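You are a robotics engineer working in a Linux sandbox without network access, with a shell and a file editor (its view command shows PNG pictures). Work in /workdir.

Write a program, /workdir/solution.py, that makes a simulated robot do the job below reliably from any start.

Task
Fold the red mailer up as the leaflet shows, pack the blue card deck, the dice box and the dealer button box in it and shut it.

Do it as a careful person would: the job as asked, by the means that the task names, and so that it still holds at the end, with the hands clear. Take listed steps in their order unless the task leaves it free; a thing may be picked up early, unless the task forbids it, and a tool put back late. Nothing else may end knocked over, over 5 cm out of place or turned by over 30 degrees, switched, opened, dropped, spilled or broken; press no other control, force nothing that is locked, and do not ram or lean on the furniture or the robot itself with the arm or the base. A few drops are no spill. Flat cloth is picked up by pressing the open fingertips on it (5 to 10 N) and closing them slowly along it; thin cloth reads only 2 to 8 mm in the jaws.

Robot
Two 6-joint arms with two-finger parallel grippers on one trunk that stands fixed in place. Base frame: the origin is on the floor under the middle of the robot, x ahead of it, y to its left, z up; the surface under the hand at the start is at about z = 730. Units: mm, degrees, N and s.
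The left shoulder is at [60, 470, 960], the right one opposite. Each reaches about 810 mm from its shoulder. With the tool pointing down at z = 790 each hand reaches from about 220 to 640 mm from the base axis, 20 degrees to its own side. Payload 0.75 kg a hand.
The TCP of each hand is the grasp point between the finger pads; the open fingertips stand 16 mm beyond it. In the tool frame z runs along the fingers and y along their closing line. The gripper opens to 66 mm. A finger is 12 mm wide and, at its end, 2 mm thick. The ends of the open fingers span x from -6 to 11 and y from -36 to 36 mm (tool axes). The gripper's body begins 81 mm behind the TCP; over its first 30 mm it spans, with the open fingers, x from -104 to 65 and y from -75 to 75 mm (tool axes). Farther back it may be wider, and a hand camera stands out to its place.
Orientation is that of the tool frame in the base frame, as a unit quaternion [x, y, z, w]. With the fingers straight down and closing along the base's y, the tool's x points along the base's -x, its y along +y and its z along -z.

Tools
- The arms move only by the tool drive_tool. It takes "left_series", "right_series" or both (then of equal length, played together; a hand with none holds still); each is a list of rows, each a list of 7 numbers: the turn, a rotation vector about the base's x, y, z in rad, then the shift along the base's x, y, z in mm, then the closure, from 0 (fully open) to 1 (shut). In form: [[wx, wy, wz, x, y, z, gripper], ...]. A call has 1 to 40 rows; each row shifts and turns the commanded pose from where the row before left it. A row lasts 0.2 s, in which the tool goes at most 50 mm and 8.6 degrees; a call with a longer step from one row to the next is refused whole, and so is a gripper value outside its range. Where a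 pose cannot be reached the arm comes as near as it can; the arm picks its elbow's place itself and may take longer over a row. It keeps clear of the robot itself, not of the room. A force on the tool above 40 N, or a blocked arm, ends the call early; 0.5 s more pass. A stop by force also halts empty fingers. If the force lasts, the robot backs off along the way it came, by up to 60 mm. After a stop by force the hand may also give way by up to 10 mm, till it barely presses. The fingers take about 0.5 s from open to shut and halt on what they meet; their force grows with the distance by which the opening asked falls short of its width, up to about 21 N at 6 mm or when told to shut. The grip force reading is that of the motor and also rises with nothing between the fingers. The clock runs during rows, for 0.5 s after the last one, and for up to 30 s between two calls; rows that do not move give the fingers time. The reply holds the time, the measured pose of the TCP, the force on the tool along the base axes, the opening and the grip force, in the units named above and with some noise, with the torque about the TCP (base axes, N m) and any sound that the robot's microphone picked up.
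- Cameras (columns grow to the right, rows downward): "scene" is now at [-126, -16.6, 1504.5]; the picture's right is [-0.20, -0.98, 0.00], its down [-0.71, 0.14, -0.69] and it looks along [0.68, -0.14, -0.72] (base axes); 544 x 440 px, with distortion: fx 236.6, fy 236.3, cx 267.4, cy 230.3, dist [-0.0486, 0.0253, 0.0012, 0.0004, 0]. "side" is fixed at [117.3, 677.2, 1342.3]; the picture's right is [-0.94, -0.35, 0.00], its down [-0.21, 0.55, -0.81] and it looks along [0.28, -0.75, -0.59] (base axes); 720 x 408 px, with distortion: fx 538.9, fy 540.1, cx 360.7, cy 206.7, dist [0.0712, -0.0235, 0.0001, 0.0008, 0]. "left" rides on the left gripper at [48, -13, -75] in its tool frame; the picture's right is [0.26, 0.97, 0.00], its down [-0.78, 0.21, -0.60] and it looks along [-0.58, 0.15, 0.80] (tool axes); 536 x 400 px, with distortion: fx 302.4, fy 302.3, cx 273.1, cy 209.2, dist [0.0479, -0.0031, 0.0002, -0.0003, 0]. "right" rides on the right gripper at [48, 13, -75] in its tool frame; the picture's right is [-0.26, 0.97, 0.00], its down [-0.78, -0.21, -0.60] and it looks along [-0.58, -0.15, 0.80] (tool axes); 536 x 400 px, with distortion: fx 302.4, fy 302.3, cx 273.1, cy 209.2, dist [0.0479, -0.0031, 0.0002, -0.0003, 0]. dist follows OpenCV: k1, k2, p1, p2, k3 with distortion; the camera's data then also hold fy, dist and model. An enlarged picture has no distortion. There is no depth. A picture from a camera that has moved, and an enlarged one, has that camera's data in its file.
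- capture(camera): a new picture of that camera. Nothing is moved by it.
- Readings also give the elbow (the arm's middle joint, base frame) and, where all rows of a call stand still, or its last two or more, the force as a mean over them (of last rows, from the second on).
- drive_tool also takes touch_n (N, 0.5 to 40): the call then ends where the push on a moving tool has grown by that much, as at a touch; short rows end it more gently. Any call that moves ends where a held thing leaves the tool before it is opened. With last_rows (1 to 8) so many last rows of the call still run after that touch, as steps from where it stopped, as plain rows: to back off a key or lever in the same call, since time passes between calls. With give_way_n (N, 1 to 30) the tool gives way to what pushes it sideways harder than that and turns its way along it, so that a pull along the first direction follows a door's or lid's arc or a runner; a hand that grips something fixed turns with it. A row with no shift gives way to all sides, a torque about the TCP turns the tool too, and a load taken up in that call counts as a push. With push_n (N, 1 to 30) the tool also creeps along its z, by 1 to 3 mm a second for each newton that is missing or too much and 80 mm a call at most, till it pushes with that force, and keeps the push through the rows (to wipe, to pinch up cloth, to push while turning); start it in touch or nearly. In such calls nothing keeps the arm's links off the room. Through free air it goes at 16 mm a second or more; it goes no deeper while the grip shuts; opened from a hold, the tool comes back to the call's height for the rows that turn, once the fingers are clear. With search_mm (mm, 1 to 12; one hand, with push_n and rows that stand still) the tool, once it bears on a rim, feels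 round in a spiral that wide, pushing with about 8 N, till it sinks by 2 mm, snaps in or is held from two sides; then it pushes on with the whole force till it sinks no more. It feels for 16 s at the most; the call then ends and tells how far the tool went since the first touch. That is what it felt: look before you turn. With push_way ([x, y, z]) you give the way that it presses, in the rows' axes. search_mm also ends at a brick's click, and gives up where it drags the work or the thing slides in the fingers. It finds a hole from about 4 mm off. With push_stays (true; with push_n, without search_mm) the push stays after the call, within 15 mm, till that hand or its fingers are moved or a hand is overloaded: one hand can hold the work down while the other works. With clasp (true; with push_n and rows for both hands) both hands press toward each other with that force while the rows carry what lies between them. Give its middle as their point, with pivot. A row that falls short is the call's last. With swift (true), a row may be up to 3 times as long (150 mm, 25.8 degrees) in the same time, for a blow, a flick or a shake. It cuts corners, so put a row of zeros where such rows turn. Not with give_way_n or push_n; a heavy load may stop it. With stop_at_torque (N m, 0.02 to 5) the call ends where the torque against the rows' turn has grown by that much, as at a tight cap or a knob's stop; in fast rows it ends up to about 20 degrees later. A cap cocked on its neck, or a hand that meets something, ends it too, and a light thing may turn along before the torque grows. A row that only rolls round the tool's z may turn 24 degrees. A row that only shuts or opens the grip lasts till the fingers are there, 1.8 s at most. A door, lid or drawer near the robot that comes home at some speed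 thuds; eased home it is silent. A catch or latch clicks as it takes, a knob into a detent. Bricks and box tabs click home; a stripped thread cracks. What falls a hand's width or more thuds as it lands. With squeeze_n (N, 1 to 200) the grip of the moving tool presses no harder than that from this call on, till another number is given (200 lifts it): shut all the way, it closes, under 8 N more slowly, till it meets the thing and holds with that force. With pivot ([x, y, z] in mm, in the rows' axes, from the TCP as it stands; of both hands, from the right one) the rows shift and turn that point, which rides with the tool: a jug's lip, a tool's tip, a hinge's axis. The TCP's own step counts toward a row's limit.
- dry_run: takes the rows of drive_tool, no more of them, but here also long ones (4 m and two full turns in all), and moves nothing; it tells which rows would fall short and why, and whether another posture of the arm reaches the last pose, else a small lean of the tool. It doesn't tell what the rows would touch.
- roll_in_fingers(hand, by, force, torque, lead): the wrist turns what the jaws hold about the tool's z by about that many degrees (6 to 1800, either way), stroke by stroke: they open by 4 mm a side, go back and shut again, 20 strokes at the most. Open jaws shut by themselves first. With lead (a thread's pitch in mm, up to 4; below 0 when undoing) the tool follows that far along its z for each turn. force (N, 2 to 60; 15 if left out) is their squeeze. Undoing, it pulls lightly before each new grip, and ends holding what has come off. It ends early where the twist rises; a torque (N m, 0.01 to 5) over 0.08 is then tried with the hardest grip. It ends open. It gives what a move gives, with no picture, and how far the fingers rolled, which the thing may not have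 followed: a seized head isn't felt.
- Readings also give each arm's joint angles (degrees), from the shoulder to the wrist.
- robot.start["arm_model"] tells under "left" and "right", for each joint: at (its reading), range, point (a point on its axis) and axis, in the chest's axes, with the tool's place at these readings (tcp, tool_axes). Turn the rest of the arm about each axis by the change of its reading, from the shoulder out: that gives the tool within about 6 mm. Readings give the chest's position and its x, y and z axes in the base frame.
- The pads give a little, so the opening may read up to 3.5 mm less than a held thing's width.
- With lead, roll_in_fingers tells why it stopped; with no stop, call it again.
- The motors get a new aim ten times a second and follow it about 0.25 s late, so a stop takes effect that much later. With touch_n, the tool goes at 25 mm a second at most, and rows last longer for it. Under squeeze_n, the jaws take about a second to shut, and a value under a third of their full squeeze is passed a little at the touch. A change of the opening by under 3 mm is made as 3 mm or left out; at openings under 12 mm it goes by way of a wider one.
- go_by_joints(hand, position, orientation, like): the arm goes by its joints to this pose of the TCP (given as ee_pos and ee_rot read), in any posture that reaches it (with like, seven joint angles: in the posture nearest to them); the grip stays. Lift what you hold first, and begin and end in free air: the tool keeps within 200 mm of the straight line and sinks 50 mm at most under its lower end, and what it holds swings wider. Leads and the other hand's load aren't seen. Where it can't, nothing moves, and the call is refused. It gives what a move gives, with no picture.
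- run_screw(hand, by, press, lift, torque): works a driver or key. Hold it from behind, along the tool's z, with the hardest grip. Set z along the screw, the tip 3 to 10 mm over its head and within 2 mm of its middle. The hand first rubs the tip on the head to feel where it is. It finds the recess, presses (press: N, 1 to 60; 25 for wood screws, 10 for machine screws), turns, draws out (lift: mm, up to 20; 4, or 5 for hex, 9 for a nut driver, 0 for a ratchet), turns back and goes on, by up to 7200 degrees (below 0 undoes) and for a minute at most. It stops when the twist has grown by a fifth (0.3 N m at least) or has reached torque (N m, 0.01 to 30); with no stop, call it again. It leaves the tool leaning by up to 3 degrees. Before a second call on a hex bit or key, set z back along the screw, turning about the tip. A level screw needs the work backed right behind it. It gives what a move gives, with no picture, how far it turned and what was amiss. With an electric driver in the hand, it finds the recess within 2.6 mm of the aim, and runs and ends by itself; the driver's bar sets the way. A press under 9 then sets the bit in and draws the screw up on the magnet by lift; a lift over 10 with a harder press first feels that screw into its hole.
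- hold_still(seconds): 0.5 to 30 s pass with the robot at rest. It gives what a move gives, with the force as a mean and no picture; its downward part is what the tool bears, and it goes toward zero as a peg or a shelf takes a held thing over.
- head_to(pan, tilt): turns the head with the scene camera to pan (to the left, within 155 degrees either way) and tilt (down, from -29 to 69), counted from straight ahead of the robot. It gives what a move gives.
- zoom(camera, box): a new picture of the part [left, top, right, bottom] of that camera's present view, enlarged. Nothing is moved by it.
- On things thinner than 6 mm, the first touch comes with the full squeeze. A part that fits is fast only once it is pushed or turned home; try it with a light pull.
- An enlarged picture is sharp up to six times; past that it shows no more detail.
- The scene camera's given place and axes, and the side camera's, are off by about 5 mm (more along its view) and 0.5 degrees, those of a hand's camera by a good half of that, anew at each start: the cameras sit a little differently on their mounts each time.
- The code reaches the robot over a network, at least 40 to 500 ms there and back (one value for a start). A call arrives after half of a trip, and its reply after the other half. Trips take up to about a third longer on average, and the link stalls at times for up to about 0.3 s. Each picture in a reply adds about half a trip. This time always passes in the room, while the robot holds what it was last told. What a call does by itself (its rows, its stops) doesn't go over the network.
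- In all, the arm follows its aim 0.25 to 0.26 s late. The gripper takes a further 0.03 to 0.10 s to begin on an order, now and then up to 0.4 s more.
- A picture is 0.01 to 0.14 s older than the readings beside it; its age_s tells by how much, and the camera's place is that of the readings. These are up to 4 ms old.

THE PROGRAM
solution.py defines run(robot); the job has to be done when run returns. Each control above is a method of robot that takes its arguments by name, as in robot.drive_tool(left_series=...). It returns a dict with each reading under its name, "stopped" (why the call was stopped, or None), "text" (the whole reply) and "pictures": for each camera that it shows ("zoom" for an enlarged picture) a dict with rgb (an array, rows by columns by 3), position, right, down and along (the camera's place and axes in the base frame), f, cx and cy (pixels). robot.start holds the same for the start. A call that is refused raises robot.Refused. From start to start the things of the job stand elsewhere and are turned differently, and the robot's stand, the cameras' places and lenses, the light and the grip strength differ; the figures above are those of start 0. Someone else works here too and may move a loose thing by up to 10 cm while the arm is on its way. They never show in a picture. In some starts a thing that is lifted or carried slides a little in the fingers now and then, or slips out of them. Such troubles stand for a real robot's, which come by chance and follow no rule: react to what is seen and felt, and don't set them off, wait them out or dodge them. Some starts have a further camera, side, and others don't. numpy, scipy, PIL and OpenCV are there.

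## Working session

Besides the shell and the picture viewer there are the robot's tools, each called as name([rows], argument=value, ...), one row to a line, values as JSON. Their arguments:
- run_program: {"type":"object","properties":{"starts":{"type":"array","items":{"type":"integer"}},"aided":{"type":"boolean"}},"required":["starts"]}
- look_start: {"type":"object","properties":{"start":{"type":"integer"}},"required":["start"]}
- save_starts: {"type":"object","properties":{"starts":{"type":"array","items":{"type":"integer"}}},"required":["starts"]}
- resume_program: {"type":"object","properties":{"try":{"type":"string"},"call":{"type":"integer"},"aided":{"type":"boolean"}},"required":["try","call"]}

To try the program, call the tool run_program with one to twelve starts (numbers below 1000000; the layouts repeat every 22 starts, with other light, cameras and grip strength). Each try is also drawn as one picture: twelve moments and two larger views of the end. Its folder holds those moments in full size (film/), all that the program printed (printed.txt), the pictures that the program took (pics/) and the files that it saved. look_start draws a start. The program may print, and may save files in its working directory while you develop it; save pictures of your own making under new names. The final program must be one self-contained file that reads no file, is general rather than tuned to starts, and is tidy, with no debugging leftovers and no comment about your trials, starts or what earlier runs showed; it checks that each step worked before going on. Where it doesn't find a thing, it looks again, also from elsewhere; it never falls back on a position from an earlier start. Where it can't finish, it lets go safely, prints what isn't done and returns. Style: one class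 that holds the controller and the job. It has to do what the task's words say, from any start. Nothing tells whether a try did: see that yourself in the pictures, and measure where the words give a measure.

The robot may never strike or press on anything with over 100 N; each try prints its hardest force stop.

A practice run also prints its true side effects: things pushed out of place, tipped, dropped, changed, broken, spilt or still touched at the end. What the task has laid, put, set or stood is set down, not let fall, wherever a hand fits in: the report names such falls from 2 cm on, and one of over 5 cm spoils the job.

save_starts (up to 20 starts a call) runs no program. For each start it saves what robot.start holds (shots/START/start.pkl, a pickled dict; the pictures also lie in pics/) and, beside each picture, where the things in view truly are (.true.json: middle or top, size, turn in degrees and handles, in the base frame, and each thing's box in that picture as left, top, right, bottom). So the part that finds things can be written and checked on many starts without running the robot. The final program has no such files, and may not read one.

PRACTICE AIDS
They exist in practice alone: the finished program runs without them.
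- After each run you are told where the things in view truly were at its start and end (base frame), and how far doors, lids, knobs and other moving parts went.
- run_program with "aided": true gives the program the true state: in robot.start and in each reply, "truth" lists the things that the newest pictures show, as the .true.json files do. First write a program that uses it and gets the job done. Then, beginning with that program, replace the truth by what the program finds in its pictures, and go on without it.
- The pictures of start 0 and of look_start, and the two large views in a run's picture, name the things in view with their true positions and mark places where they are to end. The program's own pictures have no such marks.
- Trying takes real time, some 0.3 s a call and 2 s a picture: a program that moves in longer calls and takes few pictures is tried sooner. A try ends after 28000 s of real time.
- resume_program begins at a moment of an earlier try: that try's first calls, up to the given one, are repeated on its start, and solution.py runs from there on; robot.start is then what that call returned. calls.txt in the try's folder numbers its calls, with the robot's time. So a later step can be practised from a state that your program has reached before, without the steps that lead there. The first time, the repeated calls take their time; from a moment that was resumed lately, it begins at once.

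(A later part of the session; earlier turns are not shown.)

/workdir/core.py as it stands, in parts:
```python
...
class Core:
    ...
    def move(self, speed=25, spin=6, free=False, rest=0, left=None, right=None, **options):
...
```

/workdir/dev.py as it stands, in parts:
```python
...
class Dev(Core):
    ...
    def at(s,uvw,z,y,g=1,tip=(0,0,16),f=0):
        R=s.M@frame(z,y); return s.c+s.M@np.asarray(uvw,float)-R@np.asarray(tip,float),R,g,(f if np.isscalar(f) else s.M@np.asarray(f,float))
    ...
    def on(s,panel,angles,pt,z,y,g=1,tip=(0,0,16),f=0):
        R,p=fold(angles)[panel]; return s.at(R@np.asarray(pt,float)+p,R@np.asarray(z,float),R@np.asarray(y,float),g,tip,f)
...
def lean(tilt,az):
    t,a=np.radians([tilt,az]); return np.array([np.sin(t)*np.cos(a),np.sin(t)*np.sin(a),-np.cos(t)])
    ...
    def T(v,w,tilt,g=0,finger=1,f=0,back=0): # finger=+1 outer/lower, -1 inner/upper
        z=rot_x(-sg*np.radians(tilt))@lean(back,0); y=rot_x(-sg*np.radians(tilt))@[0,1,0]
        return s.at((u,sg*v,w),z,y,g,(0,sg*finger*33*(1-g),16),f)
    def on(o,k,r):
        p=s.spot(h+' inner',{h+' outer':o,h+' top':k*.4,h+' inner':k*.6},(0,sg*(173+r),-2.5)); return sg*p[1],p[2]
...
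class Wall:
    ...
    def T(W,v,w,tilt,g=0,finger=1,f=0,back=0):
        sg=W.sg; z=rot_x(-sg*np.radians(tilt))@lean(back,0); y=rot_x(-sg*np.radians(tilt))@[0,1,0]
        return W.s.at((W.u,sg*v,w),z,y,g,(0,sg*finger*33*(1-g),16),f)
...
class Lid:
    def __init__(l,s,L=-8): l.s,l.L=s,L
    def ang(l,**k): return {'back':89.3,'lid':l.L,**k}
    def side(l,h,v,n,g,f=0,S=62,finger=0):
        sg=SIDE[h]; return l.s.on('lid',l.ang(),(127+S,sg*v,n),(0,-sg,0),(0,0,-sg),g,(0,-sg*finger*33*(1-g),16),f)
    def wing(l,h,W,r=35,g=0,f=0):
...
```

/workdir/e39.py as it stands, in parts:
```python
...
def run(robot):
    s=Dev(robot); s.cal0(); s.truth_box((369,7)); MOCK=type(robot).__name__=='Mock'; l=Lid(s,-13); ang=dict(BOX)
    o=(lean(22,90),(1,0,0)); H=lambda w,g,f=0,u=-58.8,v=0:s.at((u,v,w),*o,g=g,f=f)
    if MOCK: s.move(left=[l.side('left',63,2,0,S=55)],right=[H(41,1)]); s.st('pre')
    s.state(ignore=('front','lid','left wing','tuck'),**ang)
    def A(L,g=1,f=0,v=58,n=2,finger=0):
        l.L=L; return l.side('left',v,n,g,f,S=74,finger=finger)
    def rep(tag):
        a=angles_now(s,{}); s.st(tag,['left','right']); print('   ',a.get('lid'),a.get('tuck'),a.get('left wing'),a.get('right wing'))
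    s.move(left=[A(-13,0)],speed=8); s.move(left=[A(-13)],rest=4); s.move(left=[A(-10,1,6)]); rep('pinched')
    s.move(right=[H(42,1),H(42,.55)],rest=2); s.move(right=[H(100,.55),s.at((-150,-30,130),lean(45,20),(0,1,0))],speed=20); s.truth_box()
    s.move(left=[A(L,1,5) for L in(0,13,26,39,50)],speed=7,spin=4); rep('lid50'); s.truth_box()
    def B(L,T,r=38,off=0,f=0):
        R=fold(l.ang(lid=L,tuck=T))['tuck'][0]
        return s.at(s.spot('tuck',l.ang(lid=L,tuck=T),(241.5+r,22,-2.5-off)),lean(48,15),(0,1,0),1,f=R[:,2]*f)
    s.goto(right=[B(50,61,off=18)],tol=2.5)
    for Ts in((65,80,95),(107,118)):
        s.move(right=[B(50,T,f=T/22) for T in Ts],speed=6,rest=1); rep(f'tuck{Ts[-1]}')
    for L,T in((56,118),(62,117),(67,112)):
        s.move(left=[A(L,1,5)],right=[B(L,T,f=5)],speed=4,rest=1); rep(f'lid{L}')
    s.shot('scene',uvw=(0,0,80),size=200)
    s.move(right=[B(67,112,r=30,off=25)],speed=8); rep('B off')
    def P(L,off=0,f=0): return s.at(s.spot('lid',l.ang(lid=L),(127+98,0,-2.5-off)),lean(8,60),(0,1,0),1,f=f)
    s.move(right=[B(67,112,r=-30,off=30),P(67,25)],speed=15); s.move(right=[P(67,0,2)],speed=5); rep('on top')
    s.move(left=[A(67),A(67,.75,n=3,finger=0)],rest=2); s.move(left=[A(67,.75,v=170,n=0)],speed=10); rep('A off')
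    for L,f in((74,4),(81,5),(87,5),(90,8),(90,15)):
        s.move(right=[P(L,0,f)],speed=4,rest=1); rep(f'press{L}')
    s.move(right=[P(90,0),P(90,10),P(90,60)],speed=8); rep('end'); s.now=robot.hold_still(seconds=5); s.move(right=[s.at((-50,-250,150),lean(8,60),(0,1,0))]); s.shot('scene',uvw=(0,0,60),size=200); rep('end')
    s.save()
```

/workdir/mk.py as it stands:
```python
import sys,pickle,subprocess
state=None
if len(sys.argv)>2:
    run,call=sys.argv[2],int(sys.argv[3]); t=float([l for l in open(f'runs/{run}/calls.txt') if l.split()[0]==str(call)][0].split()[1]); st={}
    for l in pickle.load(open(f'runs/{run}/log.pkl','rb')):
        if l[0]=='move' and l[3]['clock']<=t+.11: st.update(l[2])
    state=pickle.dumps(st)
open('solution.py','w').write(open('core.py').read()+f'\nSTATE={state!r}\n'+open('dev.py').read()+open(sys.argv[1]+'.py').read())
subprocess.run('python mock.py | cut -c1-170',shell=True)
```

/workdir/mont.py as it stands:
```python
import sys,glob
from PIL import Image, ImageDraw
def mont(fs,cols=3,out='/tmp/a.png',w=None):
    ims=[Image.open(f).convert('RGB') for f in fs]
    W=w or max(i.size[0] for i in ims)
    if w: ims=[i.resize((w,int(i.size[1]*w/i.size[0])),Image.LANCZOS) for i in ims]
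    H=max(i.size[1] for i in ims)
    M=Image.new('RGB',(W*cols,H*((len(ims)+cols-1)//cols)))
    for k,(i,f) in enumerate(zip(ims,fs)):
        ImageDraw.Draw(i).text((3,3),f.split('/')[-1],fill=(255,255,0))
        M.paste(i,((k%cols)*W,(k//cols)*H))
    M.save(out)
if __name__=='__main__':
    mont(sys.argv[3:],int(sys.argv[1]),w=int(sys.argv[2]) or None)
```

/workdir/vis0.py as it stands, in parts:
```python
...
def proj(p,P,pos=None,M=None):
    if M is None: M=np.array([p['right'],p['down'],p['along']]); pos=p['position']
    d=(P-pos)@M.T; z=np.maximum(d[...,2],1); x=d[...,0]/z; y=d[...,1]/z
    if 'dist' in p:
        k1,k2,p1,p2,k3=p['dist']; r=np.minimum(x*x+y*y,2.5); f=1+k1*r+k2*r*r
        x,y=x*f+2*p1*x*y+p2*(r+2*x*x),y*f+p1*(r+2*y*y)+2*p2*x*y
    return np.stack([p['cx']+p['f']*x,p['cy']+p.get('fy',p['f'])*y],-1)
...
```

```bash
cd /workdir; python - <<'EOF'
s=open('dev.py').read()
s=s.replace("(127+S,sg*v,n),(0,-sg,0),(0,0,-sg),g,(0,-sg*finger*33*(1-g),16),f)","(127+S,sg*v,n),(-np.tan(np.radians(l.lean)),-sg,0),(0,0,sg),g,(0,sg*finger*33*(1-g),16),f)").replace("l.s,l.L=s,L","l.s,l.L,l.lean=s,L,25")
open('dev.py','w').write(s)
s=open('e39.py').read()
s=s.replace("    s.move(left=[A(-13,0)],speed=8);","    s.move(left=[l.s.on('lid',l.ang(),(182,220,2),(0,-1,0),(0,0,-1),0)],speed=15); s.move(left=[A(-13,0,v=240),A(-13,0,v=130)],spin=8); s.move(left=[A(-13,0)],speed=8);")
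s=s.replace("left=[l.side('left',63,2,0,S=55)],right","left=[l.s.on('lid',l.ang(),(182,63,2),(0,-1,0),(0,0,-1),0)],right")
s=s.replace("s.at((-150,-30,130),lean(45,20),(0,1,0))","s.at((-125,-30,130),lean(35,0),(0,1,0))").replace("lean(48,15)","lean(38,0)").replace("S=74","S=72")
open('e39.py','w').write(s)
EOF
python mk.py e39 046_start0 350 | grep -v None
```

```text
pre        l[26,49,99,113,77,-138] r[58,38,90,21,34,132] 
pinched    l[28,37,96,86,57,65] r[58,38,90,21,34,132] 
lid50      l[41,32,126,144,56,-39] r[82,29,93,-41,60,104] 
tuck95     l[41,32,126,144,56,-39] r[76,42,74,-43,62,96] 
tuck118    l[41,32,126,144,56,-39] r[74,43,73,-43,60,95] hands=28
lid56      l[42,34,127,149,60,-48] r[75,44,74,-44,60,97] hands=25
lid62      l[43,37,128,153,64,-56] r[75,45,74,-44,59,98] hands=22
lid67      l[44,39,128,155,68,-63] r[76,45,75,-45,58,99] hands=20
B off      l[44,39,128,155,68,-63] r[78,43,77,-44,60,101] hands=25
on top     l[44,39,128,155,68,-63] r[60,40,69,0,63,59] 
A off      l[24,37,141,137,78,-67] r[60,40,69,0,63,59] l:fP-left outer=3 l:fP-left top=2 l:fP-left inner=4
press74    l[24,37,141,137,78,-67] r[60,40,70,0,61,60] 
press81    l[24,37,141,137,78,-67] r[60,41,71,0,60,60] 
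press87    l[24,37,141,137,78,-67] r[60,42,72,0,58,60] 
press90    l[24,37,141,137,78,-67] r[60,42,72,0,57,60] 
press90    l[24,37,141,137,78,-67] r[60,42,72,0,57,60] 
end        l[24,37,141,137,78,-67] r[60,38,69,0,66,60] 
end        l[24,37,141,137,78,-67] r[39,1,122,4,49,37] 
```

resume_program(try="046_start0", call=350, aided=true)

```text
start 0: the program ran to its end; ended at 913 s after 30 calls; force stops 0; side effects: none; picture: runs/048_start0/film.png
truly, at the start (base frame, mm): red mailer middle [312.0, -46.0, 731.0], turned -83.0 degrees; blue card deck middle [551.0, 270.0, 739.0], turned -101.0 degrees; red mailer inside top [316.0, -45.0, 733.0], turned -83.0 degrees; dice box middle [527.0, -207.0, 739.0], turned 27.0 degrees; dealer button box middle [532.0, -305.0, 738.0], turned 78.0 degrees; red mailer left back ear middle [388.0, 86.0, 731.0], turned to 0.0 degrees (shut 90.0, open 0.0); red mailer left outer wall middle [295.0, 86.0, 731.0], turned to -0.0 degrees (shut 90.0, open 0.0); red mailer left wall top middle [291.0, 123.0, 731.0], turned to 0.0 degrees (shut 90.0, open 0.0); red mailer left inner wall middle [286.0, 159.0, 731.0], turned to 0.0 degrees (shut 90.0, open 0.0); red mailer back wall middle [404.0, -34.0, 731.0], turned to -0.0 degrees (shut 90.0, open 0.0); red mailer left front ear middle [206.0, 63.0, 731.0], turned to -0.0 degrees (shut 90.0, open 0.0); red mailer left lid wing middle [481.0, 89.0, 731.0], turned to 0.0 degrees (shut 90.0, open 0.0); red mailer right inner wall middle [338.0, -251.0, 731.0], turned to 0.0 degrees (shut 90.0, open 0.0); red mailer right wall top middle [333.0, -214.0, 731.0], turned to 0.0 degrees (shut 90.0, open 0.0); red mailer right back ear middle [418.0, -154.0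, 731.0], turned to 0.0 degrees (shut 90.0, open 0.0); red mailer right outer wall middle [329.0, -177.0, 731.0], turned to -0.0 degrees (shut 90.0, open 0.0)
truly, at the end (base frame, mm): red mailer middle [386.0, 16.0, 731.0], turned -81.0 degrees; blue card deck middle [378.0, 43.0, 742.0], turned -81.0 degrees; dice box middle [389.0, -23.0, 742.0], turned 8.0 degrees; dealer button box middle [379.0, 45.0, 759.0], turned 98.0 degrees; red mailer left wall top middle [371.0, 110.0, 799.0], turned to 93.3 degrees (shut 90.0, open 0.0); red mailer left outer wall middle [370.0, 114.0, 766.0], turned to 89.6 degrees (shut 90.0, open 0.0); red mailer left front ear middle [338.0, 105.0, 765.0], turned to 89.5 degrees (shut 90.0, open 0.0); red mailer left inner wall middle [372.0, 107.0, 766.0], turned to 86.1 degrees (shut 90.0, open 0.0); red mailer left lid wing middle [374.0, 97.0, 773.0], turned to 103.2 degrees (shut 90.0, open 0.0); red mailer lid middle [386.0, 16.0, 797.0], turned to 91.2 degrees (shut 90.0, open 0.0); red mailer tuck flap middle [330.0, 8.0, 764.0], turned to 88.4 degrees (shut 90.0, open 0.0); red mailer front wall middle [327.0, 7.0, 765.0], turned to 89.2 degrees (shut 90.0, open 0.0); red mailer right wall top middle [400.0, -78.0, 800.0], turned to 83.6 degrees (shut 90.0, open 0.0); red mailer back wall middle [443.0, 25.0, 766.0], turned to 91.1 degrees (shut 90.0, open 0.0); red mailer right front ear middle [368.0, -83.0, 765.0], turned to 89.5 degrees (shut 90.0, open 0.0); red mailer right outer wall middle [401.0, -81.0, 766.0], turned to 89.6 degrees (shut 90.0, open 0.0)
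truly, parts that move: red mailer left back ear turns from 90 (shut) to 0 (open) degrees: 0 at the start, 0 to 0 on the way, 0 at the end; red mailer left outer wall turns from 90 (shut) to 0 (open) degrees: -0 at the start, -0 to 90 on the way, 89.6 at the end; red mailer left wall top turns from 90 (shut) to 0 (open) degrees: 0 at the start, 0 to 93.8 on the way, 93.3 at the end; red mailer left inner wall turns from 90 (shut) to 0 (open) degrees: 0 at the start, 0 to 86.1 on the way, 86.1 at the end; red mailer back wall turns from 90 (shut) to 0 (open) degrees: -0 at the start, -0 to 91.1 on the way, 91.1 at the end; red mailer left front ear turns from 90 (shut) to 0 (open) degrees: -0 at the start, -0 to 89.5 on the way, 89.5 at the end; red mailer left lid wing turns from 90 (shut) to 0 (open) degrees: 0 at the start, 0 to 172 on the way, 103.2 at the end; red mailer right inner wall turns from 90 (shut) to 0 (open) degrees: 0 at the start, 0 to 95.8 on the way, 95.7 at the end
 24.8  81.7] F[ 3.7 10.8 -5. ] w0  B=91.1 F=89.7 LI=86.0 LID=66.4 LO=89.6 LT=93.3 LW=172.0 RI=95.7 RO=89.6 RT=83.6 RW=93.2 TK=105.0 
    66.4 105.0 172.0 93.2
on top     t=888 box [386.0, 16.0, 731.0] 9 tilt 0 l:[-5.  62.4 91.7] F[ 3.2 -1.2  1.6] w7 r:[-25.4   2.  110.1] F[3.7 3.6 7.4] w0  B=91.1 F=89.4 LI=86.0 LID=69.4 LO=89.6 LT=93.3 LW=172.0 RI=95.7 RO=89.6 RT=83.6 RW=93.2 TK=103.8 
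    69.4 103.8 172.0 93.2
A off      t=892 box [386.0, 17.0, 731.0] 9 tilt 0 l:[ -7.4 170.8  99.6] F[ 2.9 -2.7 -7.3] w17 r:[-26.1   2.  107.7] F[1.  0.2 4.8] w0  B=91.1 F=89.4 LI=86.1 LID=70.3 LO=89.6 LT=93.3 LW=119.5 RI=95.7 RO=89.6 RT=83.6 RW=93.2 TK=103.4 
    70.3 103.4 119.5 93.2
press74    t=894 box [386.0, 16.0, 731.0] 9 tilt 0 l:[ -8.  170.4 100. ] F[ 2.9 -3.9 -8. ] w17 r:[-32.9   0.6  95.2] F[1.5 0.5 4.5] w0  B=91.1 F=89.4 LI=86.1 LID=76.9 LO=89.6 LT=93.3 LW=103.3 RI=95.7 RO=89.6 RT=83.6 RW=93.2 TK=100.2 
    76.9 100.2 103.3 93.2
press81    t=896 box [386.0, 16.0, 731.0] 9 tilt 0 l:[ -8.3 170.6 100.4] F[ 1.6 -2.6 -7.8] w17 r:[-35.7  -0.1  82.4] F[ 0.9 -0.2  3.9] w0  B=91.1 F=89.4 LI=86.1 LID=83.3 LO=89.6 LT=93.3 LW=103.3 RI=95.7 RO=89.6 RT=83.6 RW=93.2 TK=95.8 
    83.3 95.8 103.3 93.2
press87    t=898 box [386.0, 16.0, 731.0] 9 tilt 0 l:[ -8.3 170.6 100.4] F[ 2.  -2.5 -6.7] w17 r:[-36.1  -0.9  72.7] F[1.5 0.4 4.5] w0  B=91.1 F=89.2 LI=86.1 LID=88.2 LO=89.6 LT=93.3 LW=103.3 RI=95.7 RO=89.6 RT=83.6 RW=93.2 TK=91.5 
    88.2 91.5 103.3 93.2
press90    t=899 box [386.0, 16.0, 731.0] 9 tilt 0 l:[ -8.3 170.6 100.4] F[ 1.2 -2.5 -6.4] w17 r:[-37.4  -1.6  66.6] F[1.3 0.4 8.4] w0  B=91.1 F=89.2 LI=86.1 LID=91.2 LO=89.6 LT=93.3 LW=103.2 RI=95.7 RO=89.6 RT=83.6 RW=93.2 TK=88.4 
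    91.2 88.4 103.2 93.2
press90    t=900 box [386.0, 16.0, 731.0] 9 tilt 0 l:[ -7.8 171.1 100.4] F[ 1.4 -3.  -6.6] w17 r:[-36.9  -1.5  66.6] F[ 4.2  4.4 15.9] w0  B=91.1 F=89.2 LI=86.1 LID=91.2 LO=89.6 LT=93.3 LW=103.2 RI=95.7 RO=89.6 RT=83.6 RW=93.2 TK=88.4 
    91.2 88.4 103.2 93.2
end        t=904 box [386.0, 16.0, 731.0] 9 tilt 0 l:[ -8.1 171.3 100.8] F[ 1.4 -1.3 -4.9] w17 r:[-37.    1.4 129.2] F[ 1.1  2.9 -4.1] w0  B=91.1 F=89.2 LI=86.1 LID=91.2 LO=89.6 LT=93.3 LW=103.2 RI=95.7 RO=89.6 RT=83.6 RW=93.2 TK=88.4 
    91.2 88.4 103.2 93.2
end        t=913 box [386.0, 16.0, 731.0] 9 tilt 0 l:[ -8.4 171.4 101.5] F[ 1.4 -1.6 -5.2] w17 r:[ -48.8 -247.3  148.1] F[ 6.2  5.1 -1.9] w0  B=91.1 F=89.2 LFE=89.5 LI=86.1 LID=91.2 LO=89.6 LT=93.3 LW=103.2 RFE=89.5 RO=89.6 RT=83.6 TK=88.4 
    91.2 88.4 103.2 None
```

```bash
cd /workdir; cat runs/048_start0/printed.txt | cut -c1-150
```

```text
pinched    t=856 box [369.0, 7.0, 731.0] 2 tilt 0 l:[ 69.5  56.3 143.9] F[ 9.  -6.3  0.2] w7 r:[-59.1   0.7  38.9] F[-0.1 -0.7 20.3] w2  B=90.8 F=90.2
    -11.2 60.6 172.0 None
lid50      t=868 box [370.0, 7.0, 731.0] 3 tilt 0 l:[ -1.8  55.6 116.2] F[ 1.1 -1.9  7. ] w7 r:[-123.   -32.   127.3] F[ 3.3  9.3 -2.8] w0  B=91.1 F=9
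    48.2 60.6 172.0 93.2
tuck95     t=872 box [370.0, 7.0, 731.0] 3 tilt 0 l:[ -2.8  56.6 114.5] F[ 0.3 -2.1  7. ] w7 r:[-49.2  21.7 112.4] F[-6.1 -9.4  3.4] w0  B=91.1 F=90.2
    49.7 101.3 172.0 93.2
tuck118    t=874 box [380.0, 12.0, 731.0] 7 tilt 0 l:[  2.9  60.1 114.4] F[ 3.  -1.3  5.6] w7 r:[-37.4  25.8 106.9] F[ -9.3 -10.5   3.9] w0  B=91.1 F=
    50.2 112.2 172.0 93.2
lid56      t=876 box [385.0, 13.0, 731.0] 8 tilt 0 l:[  3.3  60.5 107.9] F[ 4.2 -1.   6.5] w6 r:[-36.1  23.1  97.9] F[-1.2  0.5  4.4] w0  B=91.1 F=90.
    55.6 111.1 172.0 93.2
lid62      t=878 box [386.0, 14.0, 731.0] 9 tilt 0 l:[ -0.6  61.7 101.1] F[ 5.3 -4.   4.9] w6 r:[-38.7  23.3  88. ] F[-1.3  1.3  4.3] w0  B=91.1 F=90.
    61.1 109.1 172.0 93.2
lid67      t=880 box [387.0, 16.0, 731.0] 9 tilt 0 l:[-2.5 63.  95.5] F[ 4.4 -0.2  5.5] w6 r:[-41.6  20.7  79.3] F[-2.3  0.7  3.7] w0  B=91.1 F=90.2 L
    66.2 105.5 172.0 93.2
B off      t=882 box [386.0, 16.0, 731.0] 9 tilt 0 l:[-3.1 62.8 94.7] F[3.8 1.1 6.8] w6 r:[-73.7  24.8  81.7] F[ 3.7 10.8 -5. ] w0  B=91.1 F=89.7 LI=8
    66.4 105.0 172.0 93.2
on top     t=888 box [386.0, 16.0, 731.0] 9 tilt 0 l:[-5.  62.4 91.7] F[ 3.2 -1.2  1.6] w7 r:[-25.4   2.  110.1] F[3.7 3.6 7.4] w0  B=91.1 F=89.4 LI=8
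    69.4 103.8 172.0 93.2
A off      t=892 box [386.0, 17.0, 731.0] 9 tilt 0 l:[ -7.4 170.8  99.6] F[ 2.9 -2.7 -7.3] w17 r:[-26.1   2.  107.7] F[1.  0.2 4.8] w0  B=91.1 F=89.4 
    70.3 103.4 119.5 93.2
press74    t=894 box [386.0, 16.0, 731.0] 9 tilt 0 l:[ -8.  170.4 100. ] F[ 2.9 -3.9 -8. ] w17 r:[-32.9   0.6  95.2] F[1.5 0.5 4.5] w0  B=91.1 F=89.4 
    76.9 100.2 103.3 93.2
press81    t=896 box [386.0, 16.0, 731.0] 9 tilt 0 l:[ -8.3 170.6 100.4] F[ 1.6 -2.6 -7.8] w17 r:[-35.7  -0.1  82.4] F[ 0.9 -0.2  3.9] w0  B=91.1 F=89
    83.3 95.8 103.3 93.2
press87    t=898 box [386.0, 16.0, 731.0] 9 tilt 0 l:[ -8.3 170.6 100.4] F[ 2.  -2.5 -6.7] w17 r:[-36.1  -0.9  72.7] F[1.5 0.4 4.5] w0  B=91.1 F=89.2 
    88.2 91.5 103.3 93.2
press90    t=899 box [386.0, 16.0, 731.0] 9 tilt 0 l:[ -8.3 170.6 100.4] F[ 1.2 -2.5 -6.4] w17 r:[-37.4  -1.6  66.6] F[1.3 0.4 8.4] w0  B=91.1 F=89.2 
    91.2 88.4 103.2 93.2
press90    t=900 box [386.0, 16.0, 731.0] 9 tilt 0 l:[ -7.8 171.1 100.4] F[ 1.4 -3.  -6.6] w17 r:[-36.9  -1.5  66.6] F[ 4.2  4.4 15.9] w0  B=91.1 F=89
    91.2 88.4 103.2 93.2
end        t=904 box [386.0, 16.0, 731.0] 9 tilt 0 l:[ -8.1 171.3 100.8] F[ 1.4 -1.3 -4.9] w17 r:[-37.    1.4 129.2] F[ 1.1  2.9 -4.1] w0  B=91.1 F=89
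    91.2 88.4 103.2 93.2
end        t=913 box [386.0, 16.0, 731.0] 9 tilt 0 l:[ -8.4 171.4 101.5] F[ 1.4 -1.6 -5.2] w17 r:[ -48.8 -247.3  148.1] F[ 6.2  5.1 -1.9] w0  B=91.1 F
    91.2 88.4 103.2 None
```

```bash
cd /workdir
for r in 020 023 026 027 030 034 043 044 046 048; do ls runs/${r}_start0/pics/*zoom.png | tail -1; done > /tmp/l.txt; cat /tmp/l.txt; python mont.py 3 540 $(head -9 /tmp/l.txt)
```

```text
runs/020_start0/pics/062_zoom.png
runs/023_start0/pics/074_zoom.png
runs/026_start0/pics/123_zoom.png
runs/027_start0/pics/177_zoom.png
runs/030_start0/pics/213_zoom.png
runs/034_start0/pics/211_zoom.png
runs/043_start0/pics/329_zoom.png
runs/044_start0/pics/382_zoom.png
runs/046_start0/pics/430_zoom.png
runs/048_start0/pics/457_zoom.png
```

View /tmp/a.png

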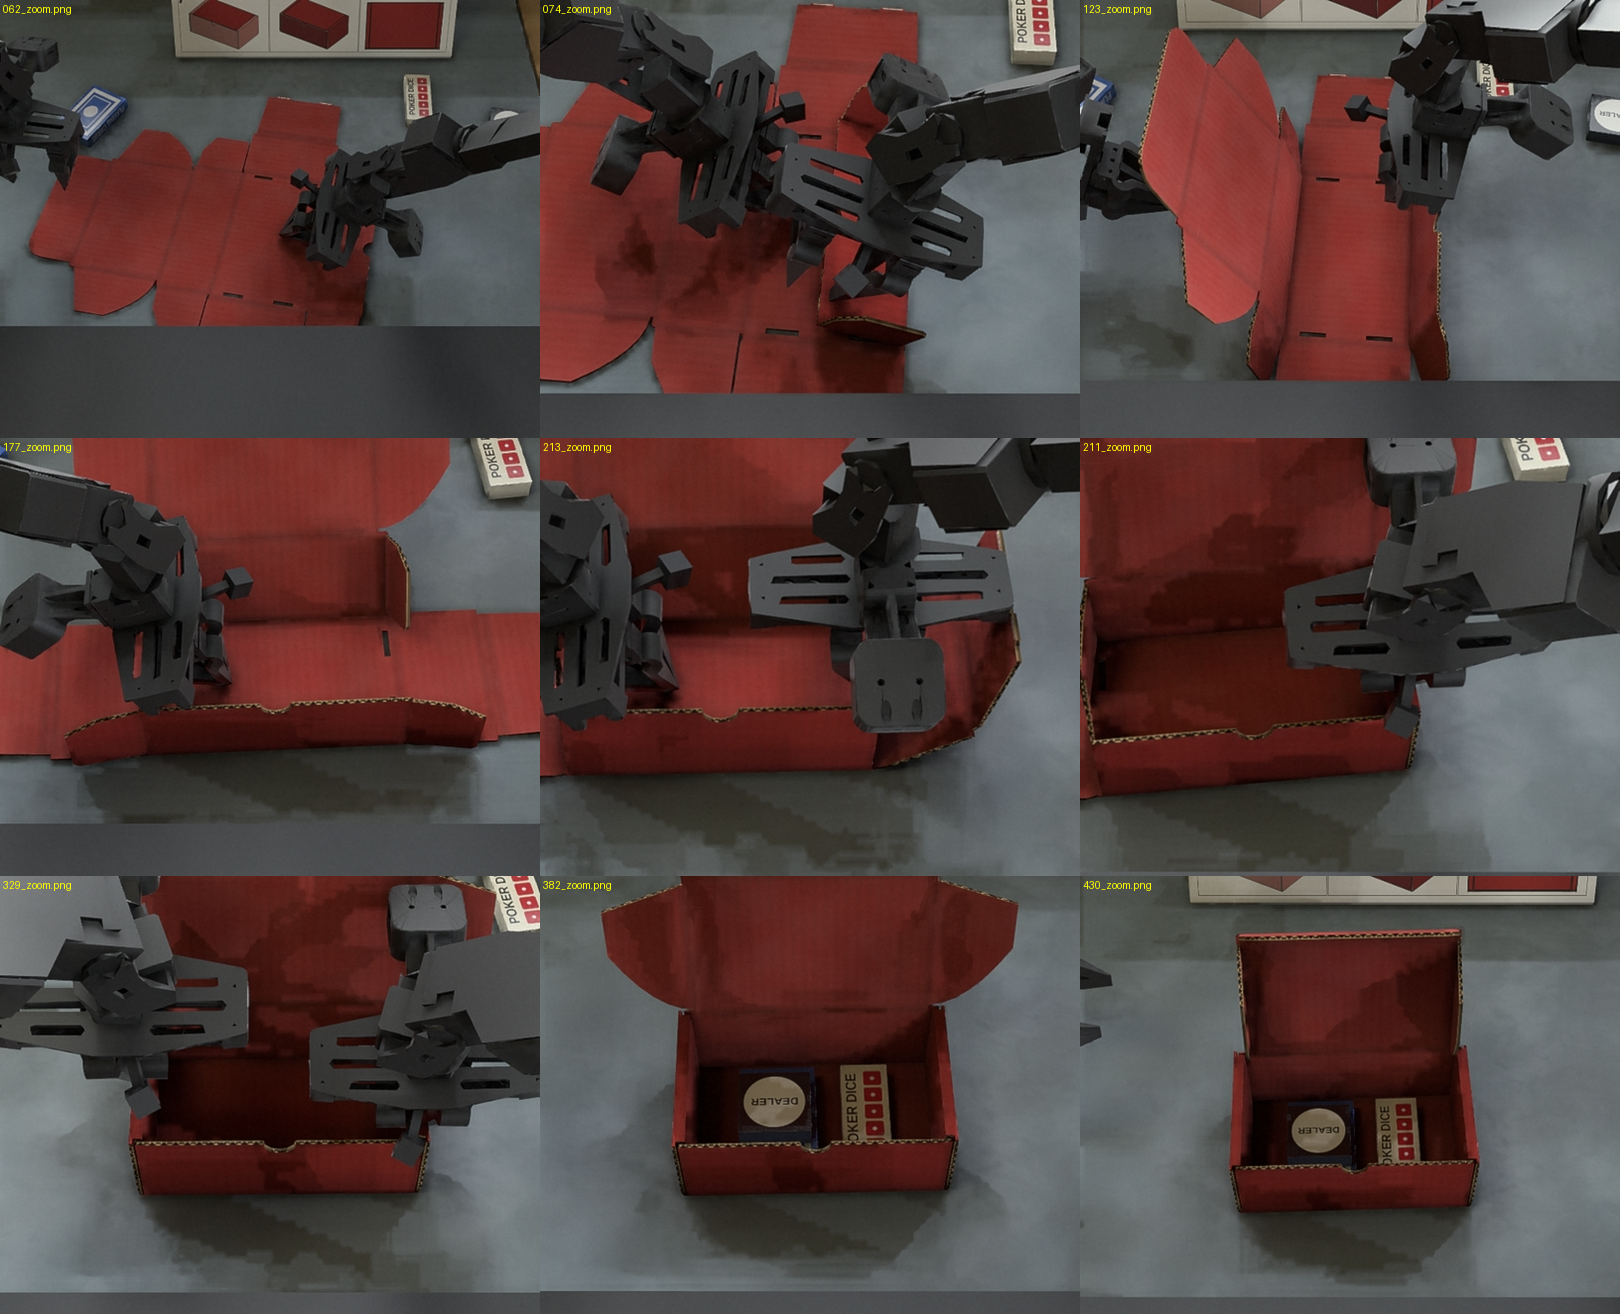

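```bash
cd /workdir; cat vis0.py; cat ba.py; python - <<'EOF'
import pickle,json,glob
for k in range(20):
    s=pickle.load(open(f'shots/{k}/start.pkl','rb')); T=json.load(open(glob.glob(f'shots/{k}/pics/*scene.true.json')[0])); T=T if isinstance(T,list) else T.get('things',T)
    p=s['pictures']['scene']; print(k,list(s['pictures']),[round(x) for x in p['position']],round(p['f']),p['rgb'].shape,s['head pan, tilt'],[(t['name'][:6],t['centre'],t['yaw']) for t in T if t['name'] in('red mailer','blue card deck','dice box','dealer button box')])
EOF
```

```text
import numpy as np,cv2
from scipy.spatial.transform import Rotation as Rot
from scipy.ndimage import map_coordinates
from scipy.optimize import least_squares
def proj(p,P,pos=None,M=None):
    if M is None: M=np.array([p['right'],p['down'],p['along']]); pos=p['position']
    d=(P-pos)@M.T; z=np.maximum(d[...,2],1); x=d[...,0]/z; y=d[...,1]/z
    if 'dist' in p:
        k1,k2,p1,p2,k3=p['dist']; r=np.minimum(x*x+y*y,2.5); f=1+k1*r+k2*r*r
        x,y=x*f+2*p1*x*y+p2*(r+2*x*x),y*f+p1*(r+2*y*y)+2*p2*x*y
    return np.stack([p['cx']+p['f']*x,p['cy']+p.get('fy',p['f'])*y],-1)
SEG=[[(300.5,0),(300.5,62),(298,72),(290.5,79.3),(280.5,82),(244,82)],[(232,89),(211,144),(176,144),(160,134),(145,121),(136,108)],[(123,105),(123,125),(110,148),(68,148)],[(59,152),(59,165)],[(55.5,168),(53,238),(42,238)],[(20,238),(-20,238)],[(-42,238),(-53,238),(-55.5,168)],[(-59,165),(-59,152)],[(-68,148),(-110,148),(-123,125),(-123,98)],[(-126,94),(-126,12)]]
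def outline(step=4):
    P=[];N=[]
    for s in SEG:
        for a,b in zip(s[:-1],s[1:]):
            a=np.array(a,float);b=np.array(b,float);L=np.linalg.norm(b-a);n=max(1,int(L/step));t=(b-a)/L
            for f in (np.arange(n)+.5)/n:
                for sg in(1,-1): P.append((a+f*(b-a))*[1,sg]); N.append(np.array([t[1],-t[0]])*[1,sg])
    return np.array(P),np.array(N)
def redness(rgb):
    f=rgb.astype('f4'); return (f[...,0]-(f[...,1]+f[...,2])/2)/(f.sum(2)/3+25)
def fitcam(p,c,a,verbose=False):
    P,N=outline(); Rm=np.array([[np.cos(a),-np.sin(a),0],[np.sin(a),np.cos(a),0],[0,0,1]])
    W=np.c_[P,np.zeros(len(P))]@Rm.T+[c[0],c[1],733]; Nw=np.c_[N,np.zeros(len(N))]@Rm.T
    W[((p['position']-W)*Nw).sum(1)>0,2]=730
    red=redness(p['rgb']); gray=p['rgb'].astype('f4').mean(2); H,Wd=red.shape
    M0=np.array([p['right'],p['down'],p['along']]); x=np.zeros(6)
    cam=lambda x:(p['position']+x[:3],M0@Rot.from_rotvec(x[3:]/300).as_matrix().T)
    for rad in(22,14,8,4,3,3):
        uv=proj(p,W,*cam(x)); t=proj(p,W+np.cross([0,0,1],Nw),*cam(x))-uv; n=np.c_[t[:,1],-t[:,0]]; n/=np.linalg.norm(n,axis=1)[:,None]+1e-9
        n*=np.sign(((proj(p,W+Nw,*cam(x))-uv)*n).sum(1))[:,None]
        s=np.arange(-rad-3,rad+3.01,.5); S=uv[:,None]+s[None,:,None]*n[:,None]
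        pr=map_coordinates(red,[S[...,1],S[...,0]],order=1,cval=np.nan); g=map_coordinates(gray,[S[...,1],S[...,0]],order=1)
        d=(pr[:,:-6]-pr[:,6:]); d=np.nan_to_num(d); d[g[:,6:]<.75*g[:,:-6]]=0
        k=d.argmax(1); i=np.arange(len(k)); ok=(d[i,k]>.3)&(k>0)&(k<d.shape[1]-1)
        kk=np.clip(k,1,d.shape[1]-2); a0,b0,c0=d[i,kk-1],d[i,kk],d[i,kk+1]
        off=s[kk+3]+.5*np.clip(.5*(a0-c0)/(a0-2*b0+c0-1e-9),-1,1)
        T=uv+off[:,None]*n
        if ok.sum()<30: return None
        r=least_squares(lambda x:np.r_[((proj(p,W[ok],*cam(x))-T[ok])*n[ok]).sum(1),x*.03],x,loss='cauchy',f_scale=rad/5); x=r.x
    e=r.fun[:-6]
    return cam(x),(np.abs(e)<1).sum(),np.median(np.abs(e)),x,np.sqrt(np.diag(np.linalg.inv(r.jac.T@r.jac)))
import pickle,numpy as np,sys,cv2,time
sys.path.insert(0,'.')
import vis0
from vis0 import proj,redness,fitcam
from core import *
np.set_printoptions(precision=2,suppress=True,linewidth=200)
SEG=vis0.SEG
SEG[2]=[(123,105),(123,125),(110,150),(68,150)]
P0,N0=vis0.outline(4)
def match(p,pos,M,W,Nw,rad=3):
    red=redness(p['rgb']); gray=p['rgb'].astype('f4').mean(2)
    uv=proj(p,W,pos,M); t=proj(p,W+np.cross([0,0,1],Nw),pos,M)-uv; n=np.c_[t[:,1],-t[:,0]]; n/=np.linalg.norm(n,axis=1)[:,None]+1e-9
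    n*=np.sign(((proj(p,W+Nw,pos,M)-uv)*n).sum(1))[:,None]
    s=np.arange(-rad-3,rad+3.01,.5); S=uv[:,None]+s[None,:,None]*n[:,None]
    pr=map_coordinates(red,[S[...,1],S[...,0]],order=1,cval=np.nan); g=map_coordinates(gray,[S[...,1],S[...,0]],order=1)
    d=np.nan_to_num(pr[:,:-6]-pr[:,6:]); d[g[:,6:]<.75*g[:,:-6]]=0
    k=d.argmax(1); i=np.arange(len(k)); ok=(d[i,k]>.3)&(k>0)&(k<d.shape[1]-1)
    kk=np.clip(k,1,d.shape[1]-2); a0,b0,c0=d[i,kk-1],d[i,kk],d[i,kk+1]
    off=s[kk+3]+.5*np.clip(.5*(a0-c0)/(a0-2*b0+c0-1e-9),-1,1)
    return ok,uv+off[:,None]*n,n
RES=[]
for run,c,a in(('004_start0',(312.2,-45.6),7.3),('004_start5',(291,-51),-.9)):
  log=pickle.load(open(f'runs/{run}/log.pkl','rb')); a=np.radians(a); Rm=rot_z(a)
  for h in SIDE:
    D=[]
    for l in log:
        if l[0]=='cap' and l[1]==h:
            f=fitcam(l[2],c,a)
            if f is None or f[1]<60 or f[2]>.6: continue
            p=l[2]; Nw=np.c_[N0,0*N0[:,0]]@Rm.T; W=np.c_[P0,0*P0[:,0]]@Rm.T+[*c,733]; W[((p['position']-W)*Nw).sum(1)>0,2]=730
            ok,T,n=match(p,*f[0],W,Nw); q=np.radians(np.delete(l[4][h+'_joint angles'],2))
            tp=np.array(l[4][h+'_ee_pos']); tR=Rot.from_quat(l[4][h+'_ee_rot']).as_matrix()
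            D.append((p,W[ok],Nw[ok],T[ok],n[ok],q,weight_torque(h,q),tR.T@(p['position']-tp),np.array([p['right'],p['down'],p['along']])@tR,np.nonzero(ok)[0]))
    def res(x,sep=False):
        out=[]
        for p,W,Nw,T,n,q,g,cp,cM,_ in D:
            tp,tR=forward(h,q+np.radians(x[:6]-x[6:12]*g)); tp=tp+x[18:21]
            W=(W-[*c,0])*[1+x[21]/100,1+x[21]/100,1]+[*c,0]+Nw*x[22]
            out.append(((proj(p,W,tp+tR@(cp+x[12:15]),cM@turn(np.radians(x[15:18]))@tR.T)-T)*n).sum(1))
        if sep: return out
        return np.r_[np.concatenate(out)*.3,x[:6]/2,x[6:12]/[1,.5,.5,1,1,1],x[12:15]/2,x[15:18]/.3,x[18:21]/.7]
    x=np.zeros(23); r=least_squares(res,x,loss='soft_l1',f_scale=.5,max_nfev=30); x=r.x
    print(run,h,len(D),'off',x[:6],'flex',x[6:12],'\n   cam',x[12:18],'base',x[18:21],'scale,grow',x[21:],'\n   rms',np.array([np.median(np.abs(o)) for o in res(x,True)]).round(1))
0 ['scene', 'right', 'left', 'side'] [-126, -17, 1504] 237 (440, 544, 3) [-11.6, 46.4] [('red ma', [312.0, -46.0, 731.0], -83.0), ('blue c', [551.0, 270.0, 739.0], -101.0), ('dice b', [527.0, -207.0, 739.0], 27.0), ('dealer', [532.0, -305.0, 738.0], 78.0)]
1 ['scene', 'right', 'left', 'side'] [-128, -12, 1501] 246 (440, 544, 3) [-8.2, 49.0] [('red ma', [331.0, -42.0, 731.0], -110.0), ('blue c', [550.0, 213.0, 739.0], 22.0), ('dice b', [581.0, -295.0, 739.0], 27.0), ('dealer', [440.0, -313.0, 738.0], -1.0)]
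2 ['scene', 'right', 'left', 'side'] [-131, -16, 1498] 270 (440, 544, 3) [-12.1, 51.2] [('red ma', [296.0, -7.0, 731.0], -60.0), ('blue c', [459.0, 239.0, 739.0], 41.0), ('dice b', [395.0, -288.0, 739.0], 5.0), ('dealer', [574.0, -313.0, 738.0], 63.0)]
3 ['scene', 'right', 'left', 'side'] [-135, -2, 1490] 247 (440, 544, 3) [-1.6, 56.8] [('red ma', [261.0, -151.0, 731.0], -108.0), ('blue c', [435.0, 97.0, 739.0], 102.0), ('dice b', [556.0, -379.0, 739.0], 164.0), ('dealer', [379.0, -431.0, 738.0], 155.0)]
4 ['scene', 'right', 'left', 'side'] [-132, 8, 1494] 259 (440, 544, 3) [6.0, 53.6] [('red ma', [273.0, -51.0, 731.0], -110.0), ('blue c', [570.0, 262.0, 739.0], -48.0), ('dice b', [559.0, -289.0, 739.0], 116.0), ('dealer', [305.0, -308.0, 738.0], 23.0)]
5 ['scene', 'right', 'left', 'side'] [-128, 0, 1499] 234 (440, 544, 3) [-0.4, 50.6] [('red ma', [291.0, -51.0, 731.0], -91.0), ('blue c', [526.0, 190.0, 739.0], 115.0), ('dice b', [440.0, -354.0, 739.0], 151.0), ('dealer', [477.0, -251.0, 738.0], 68.0)]
6 ['scene', 'right', 'left', 'side'] [-141, 2, 1484] 235 (440, 544, 3) [1.7, 61.7] [('red ma', [277.0, -158.0, 731.0], -60.0), ('blue c', [453.0, 101.0, 739.0], 60.0), ('dice b', [528.0, -331.0, 739.0], 83.0), ('dealer', [400.0, -409.0, 738.0], 23.0)]
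7 ['scene', 'right', 'left', 'side'] [-130, 3, 1496] 235 (440, 544, 3) [2.0, 52.3] [('red ma', [352.0, 54.0, 731.0], -130.0), ('blue c', [563.0, 269.0, 739.0], 141.0), ('dice b', [571.0, -299.0, 739.0], -64.0), ('dealer', [320.0, -342.0, 738.0], 137.0)]
8 ['scene', 'right', 'left', 'side'] [-140, 8, 1486] 264 (440, 544, 3) [7.1, 60.6] [('red ma', [313.0, 26.0, 731.0], -75.0), ('blue c', [434.0, 261.0, 739.0], 104.0), ('dice b', [487.0, -166.0, 739.0], 102.0), ('dealer', [425.0, -296.0, 738.0], -20.0)]
9 ['scene', 'right', 'left', 'side'] [-131, 1, 1495] 238 (440, 544, 3) [0.6, 53.0] [('red ma', [313.0, -12.0, 731.0], -116.0), ('blue c', [426.0, 323.0, 739.0], 162.0), ('dice b', [346.0, -286.0, 739.0], 135.0), ('dealer', [517.0, -264.0, 738.0], -175.0)]
10 ['scene', 'right', 'left', 'side'] [-147, -30, 1485] 222 (440, 544, 3) [-26.6, 61.5] [('red ma', [291.0, -114.0, 731.0], -97.0), ('blue c', [513.0, 92.0, 739.0], 106.0), ('dice b', [549.0, -316.0, 739.0], -57.0), ('dealer', [404.0, -350.0, 738.0], -47.0)]
11 ['scene', 'right', 'left', 'side'] [-125, -4, 1504] 241 (440, 544, 3) [-2.7, 46.6] [('red ma', [279.0, -90.0, 731.0], -113.0), ('blue c', [434.0, 173.0, 739.0], 160.0), ('dice b', [400.0, -391.0, 739.0], 131.0), ('dealer', [581.0, -332.0, 738.0], -90.0)]
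12 ['scene', 'right', 'left', 'side'] [-130, -15, 1498] 236 (440, 544, 3) [-11.1, 51.0] [('red ma', [264.0, 23.0, 731.0], -108.0), ('blue c', [515.0, 314.0, 739.0], -142.0), ('dice b', [431.0, -311.0, 739.0], 71.0), ('dealer', [515.0, -197.0, 738.0], -17.0)]
13 ['scene', 'right', 'left', 'side'] [-137, 16, 1490] 229 (440, 544, 3) [12.9, 57.0] [('red ma', [256.0, 11.0, 731.0], -75.0), ('blue c', [526.0, 313.0, 739.0], 139.0), ('dice b', [535.0, -213.0, 739.0], 64.0), ('dealer', [489.0, -314.0, 738.0], 135.0)]
14 ['scene', 'right', 'left', 'side'] [-144, -12, 1482] 249 (440, 544, 3) [-10.7, 63.6] [('red ma', [264.0, -138.0, 731.0], -75.0), ('blue c', [464.0, 213.0, 739.0], -22.0), ('dice b', [441.0, -311.0, 739.0], 18.0), ('dealer', [558.0, -305.0, 738.0], 117.0)]
15 ['scene', 'right', 'left', 'side'] [-140, -11, 1486] 297 (440, 544, 3) [-9.4, 60.5] [('red ma', [300.0, 2.0, 731.0], -113.0), ('blue c', [450.0, 235.0, 739.0], -122.0), ('dice b', [361.0, -277.0, 739.0], -62.0), ('dealer', [531.0, -345.0, 738.0], -123.0)]
16 ['scene', 'right', 'left', 'side'] [-140, -12, 1486] 301 (440, 544, 3) [-9.7, 60.0] [('red ma', [282.0, -85.0, 731.0], -84.0), ('blue c', [555.0, 157.0, 739.0], 20.0), ('dice b', [526.0, -262.0, 739.0], 161.0), ('dealer', [515.0, -362.0, 738.0], -150.0)]
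17 ['scene', 'right', 'left', 'side'] [-137, -9, 1489] 226 (440, 544, 3) [-7.5, 58.2] [('red ma', [306.0, -18.0, 731.0], -98.0), ('blue c', [546.0, 266.0, 739.0], 8.0), ('dice b', [546.0, -264.0, 739.0], 163.0), ('dealer', [442.0, -244.0, 738.0], 76.0)]
18 ['scene', 'right', 'left', 'side'] [-136, -2, 1489] 256 (440, 544, 3) [-1.5, 57.9] [('red ma', [291.0, -24.0, 731.0], -99.0), ('blue c', [513.0, 262.0, 739.0], 125.0), ('dice b', [578.0, -252.0, 739.0], -34.0), ('dealer', [402.0, -305.0, 738.0], -48.0)]
19 ['scene', 'right', 'left', 'side'] [-146, -7, 1480] 264 (440, 544, 3) [-6.4, 65.4] [('red ma', [306.0, -38.0, 731.0], -110.0), ('blue c', [499.0, 248.0, 739.0], 144.0), ('dice b', [516.0, -279.0, 739.0], 40.0), ('dealer', [425.0, -334.0, 738.0], 93.0)]
```

```bash
cd /workdir; python - <<'EOF'
import pickle,cv2,numpy as np
from vis0 import proj
T=[]
for k in range(20):
    p=pickle.load(open(f'shots/{k}/start.pkl','rb'))['pictures']['scene']
    y,x=np.mgrid[0:190,0:380]; W=np.stack([760-y*3.2,600-x*3.2,0*x+731.],-1); uv=proj(p,W).astype('f4')
    im=cv2.remap(p['rgb'],uv[...,0],uv[...,1],cv2.INTER_CUBIC); cv2.putText(im,str(k),(4,16),0,.6,(255,255,0),2); T.append(im)
cv2.imwrite('/tmp/a.png',np.vstack([np.hstack(T[i:i+4]) for i in range(0,20,4)])[...,::-1])
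EOF
```

```text
(no output)
```

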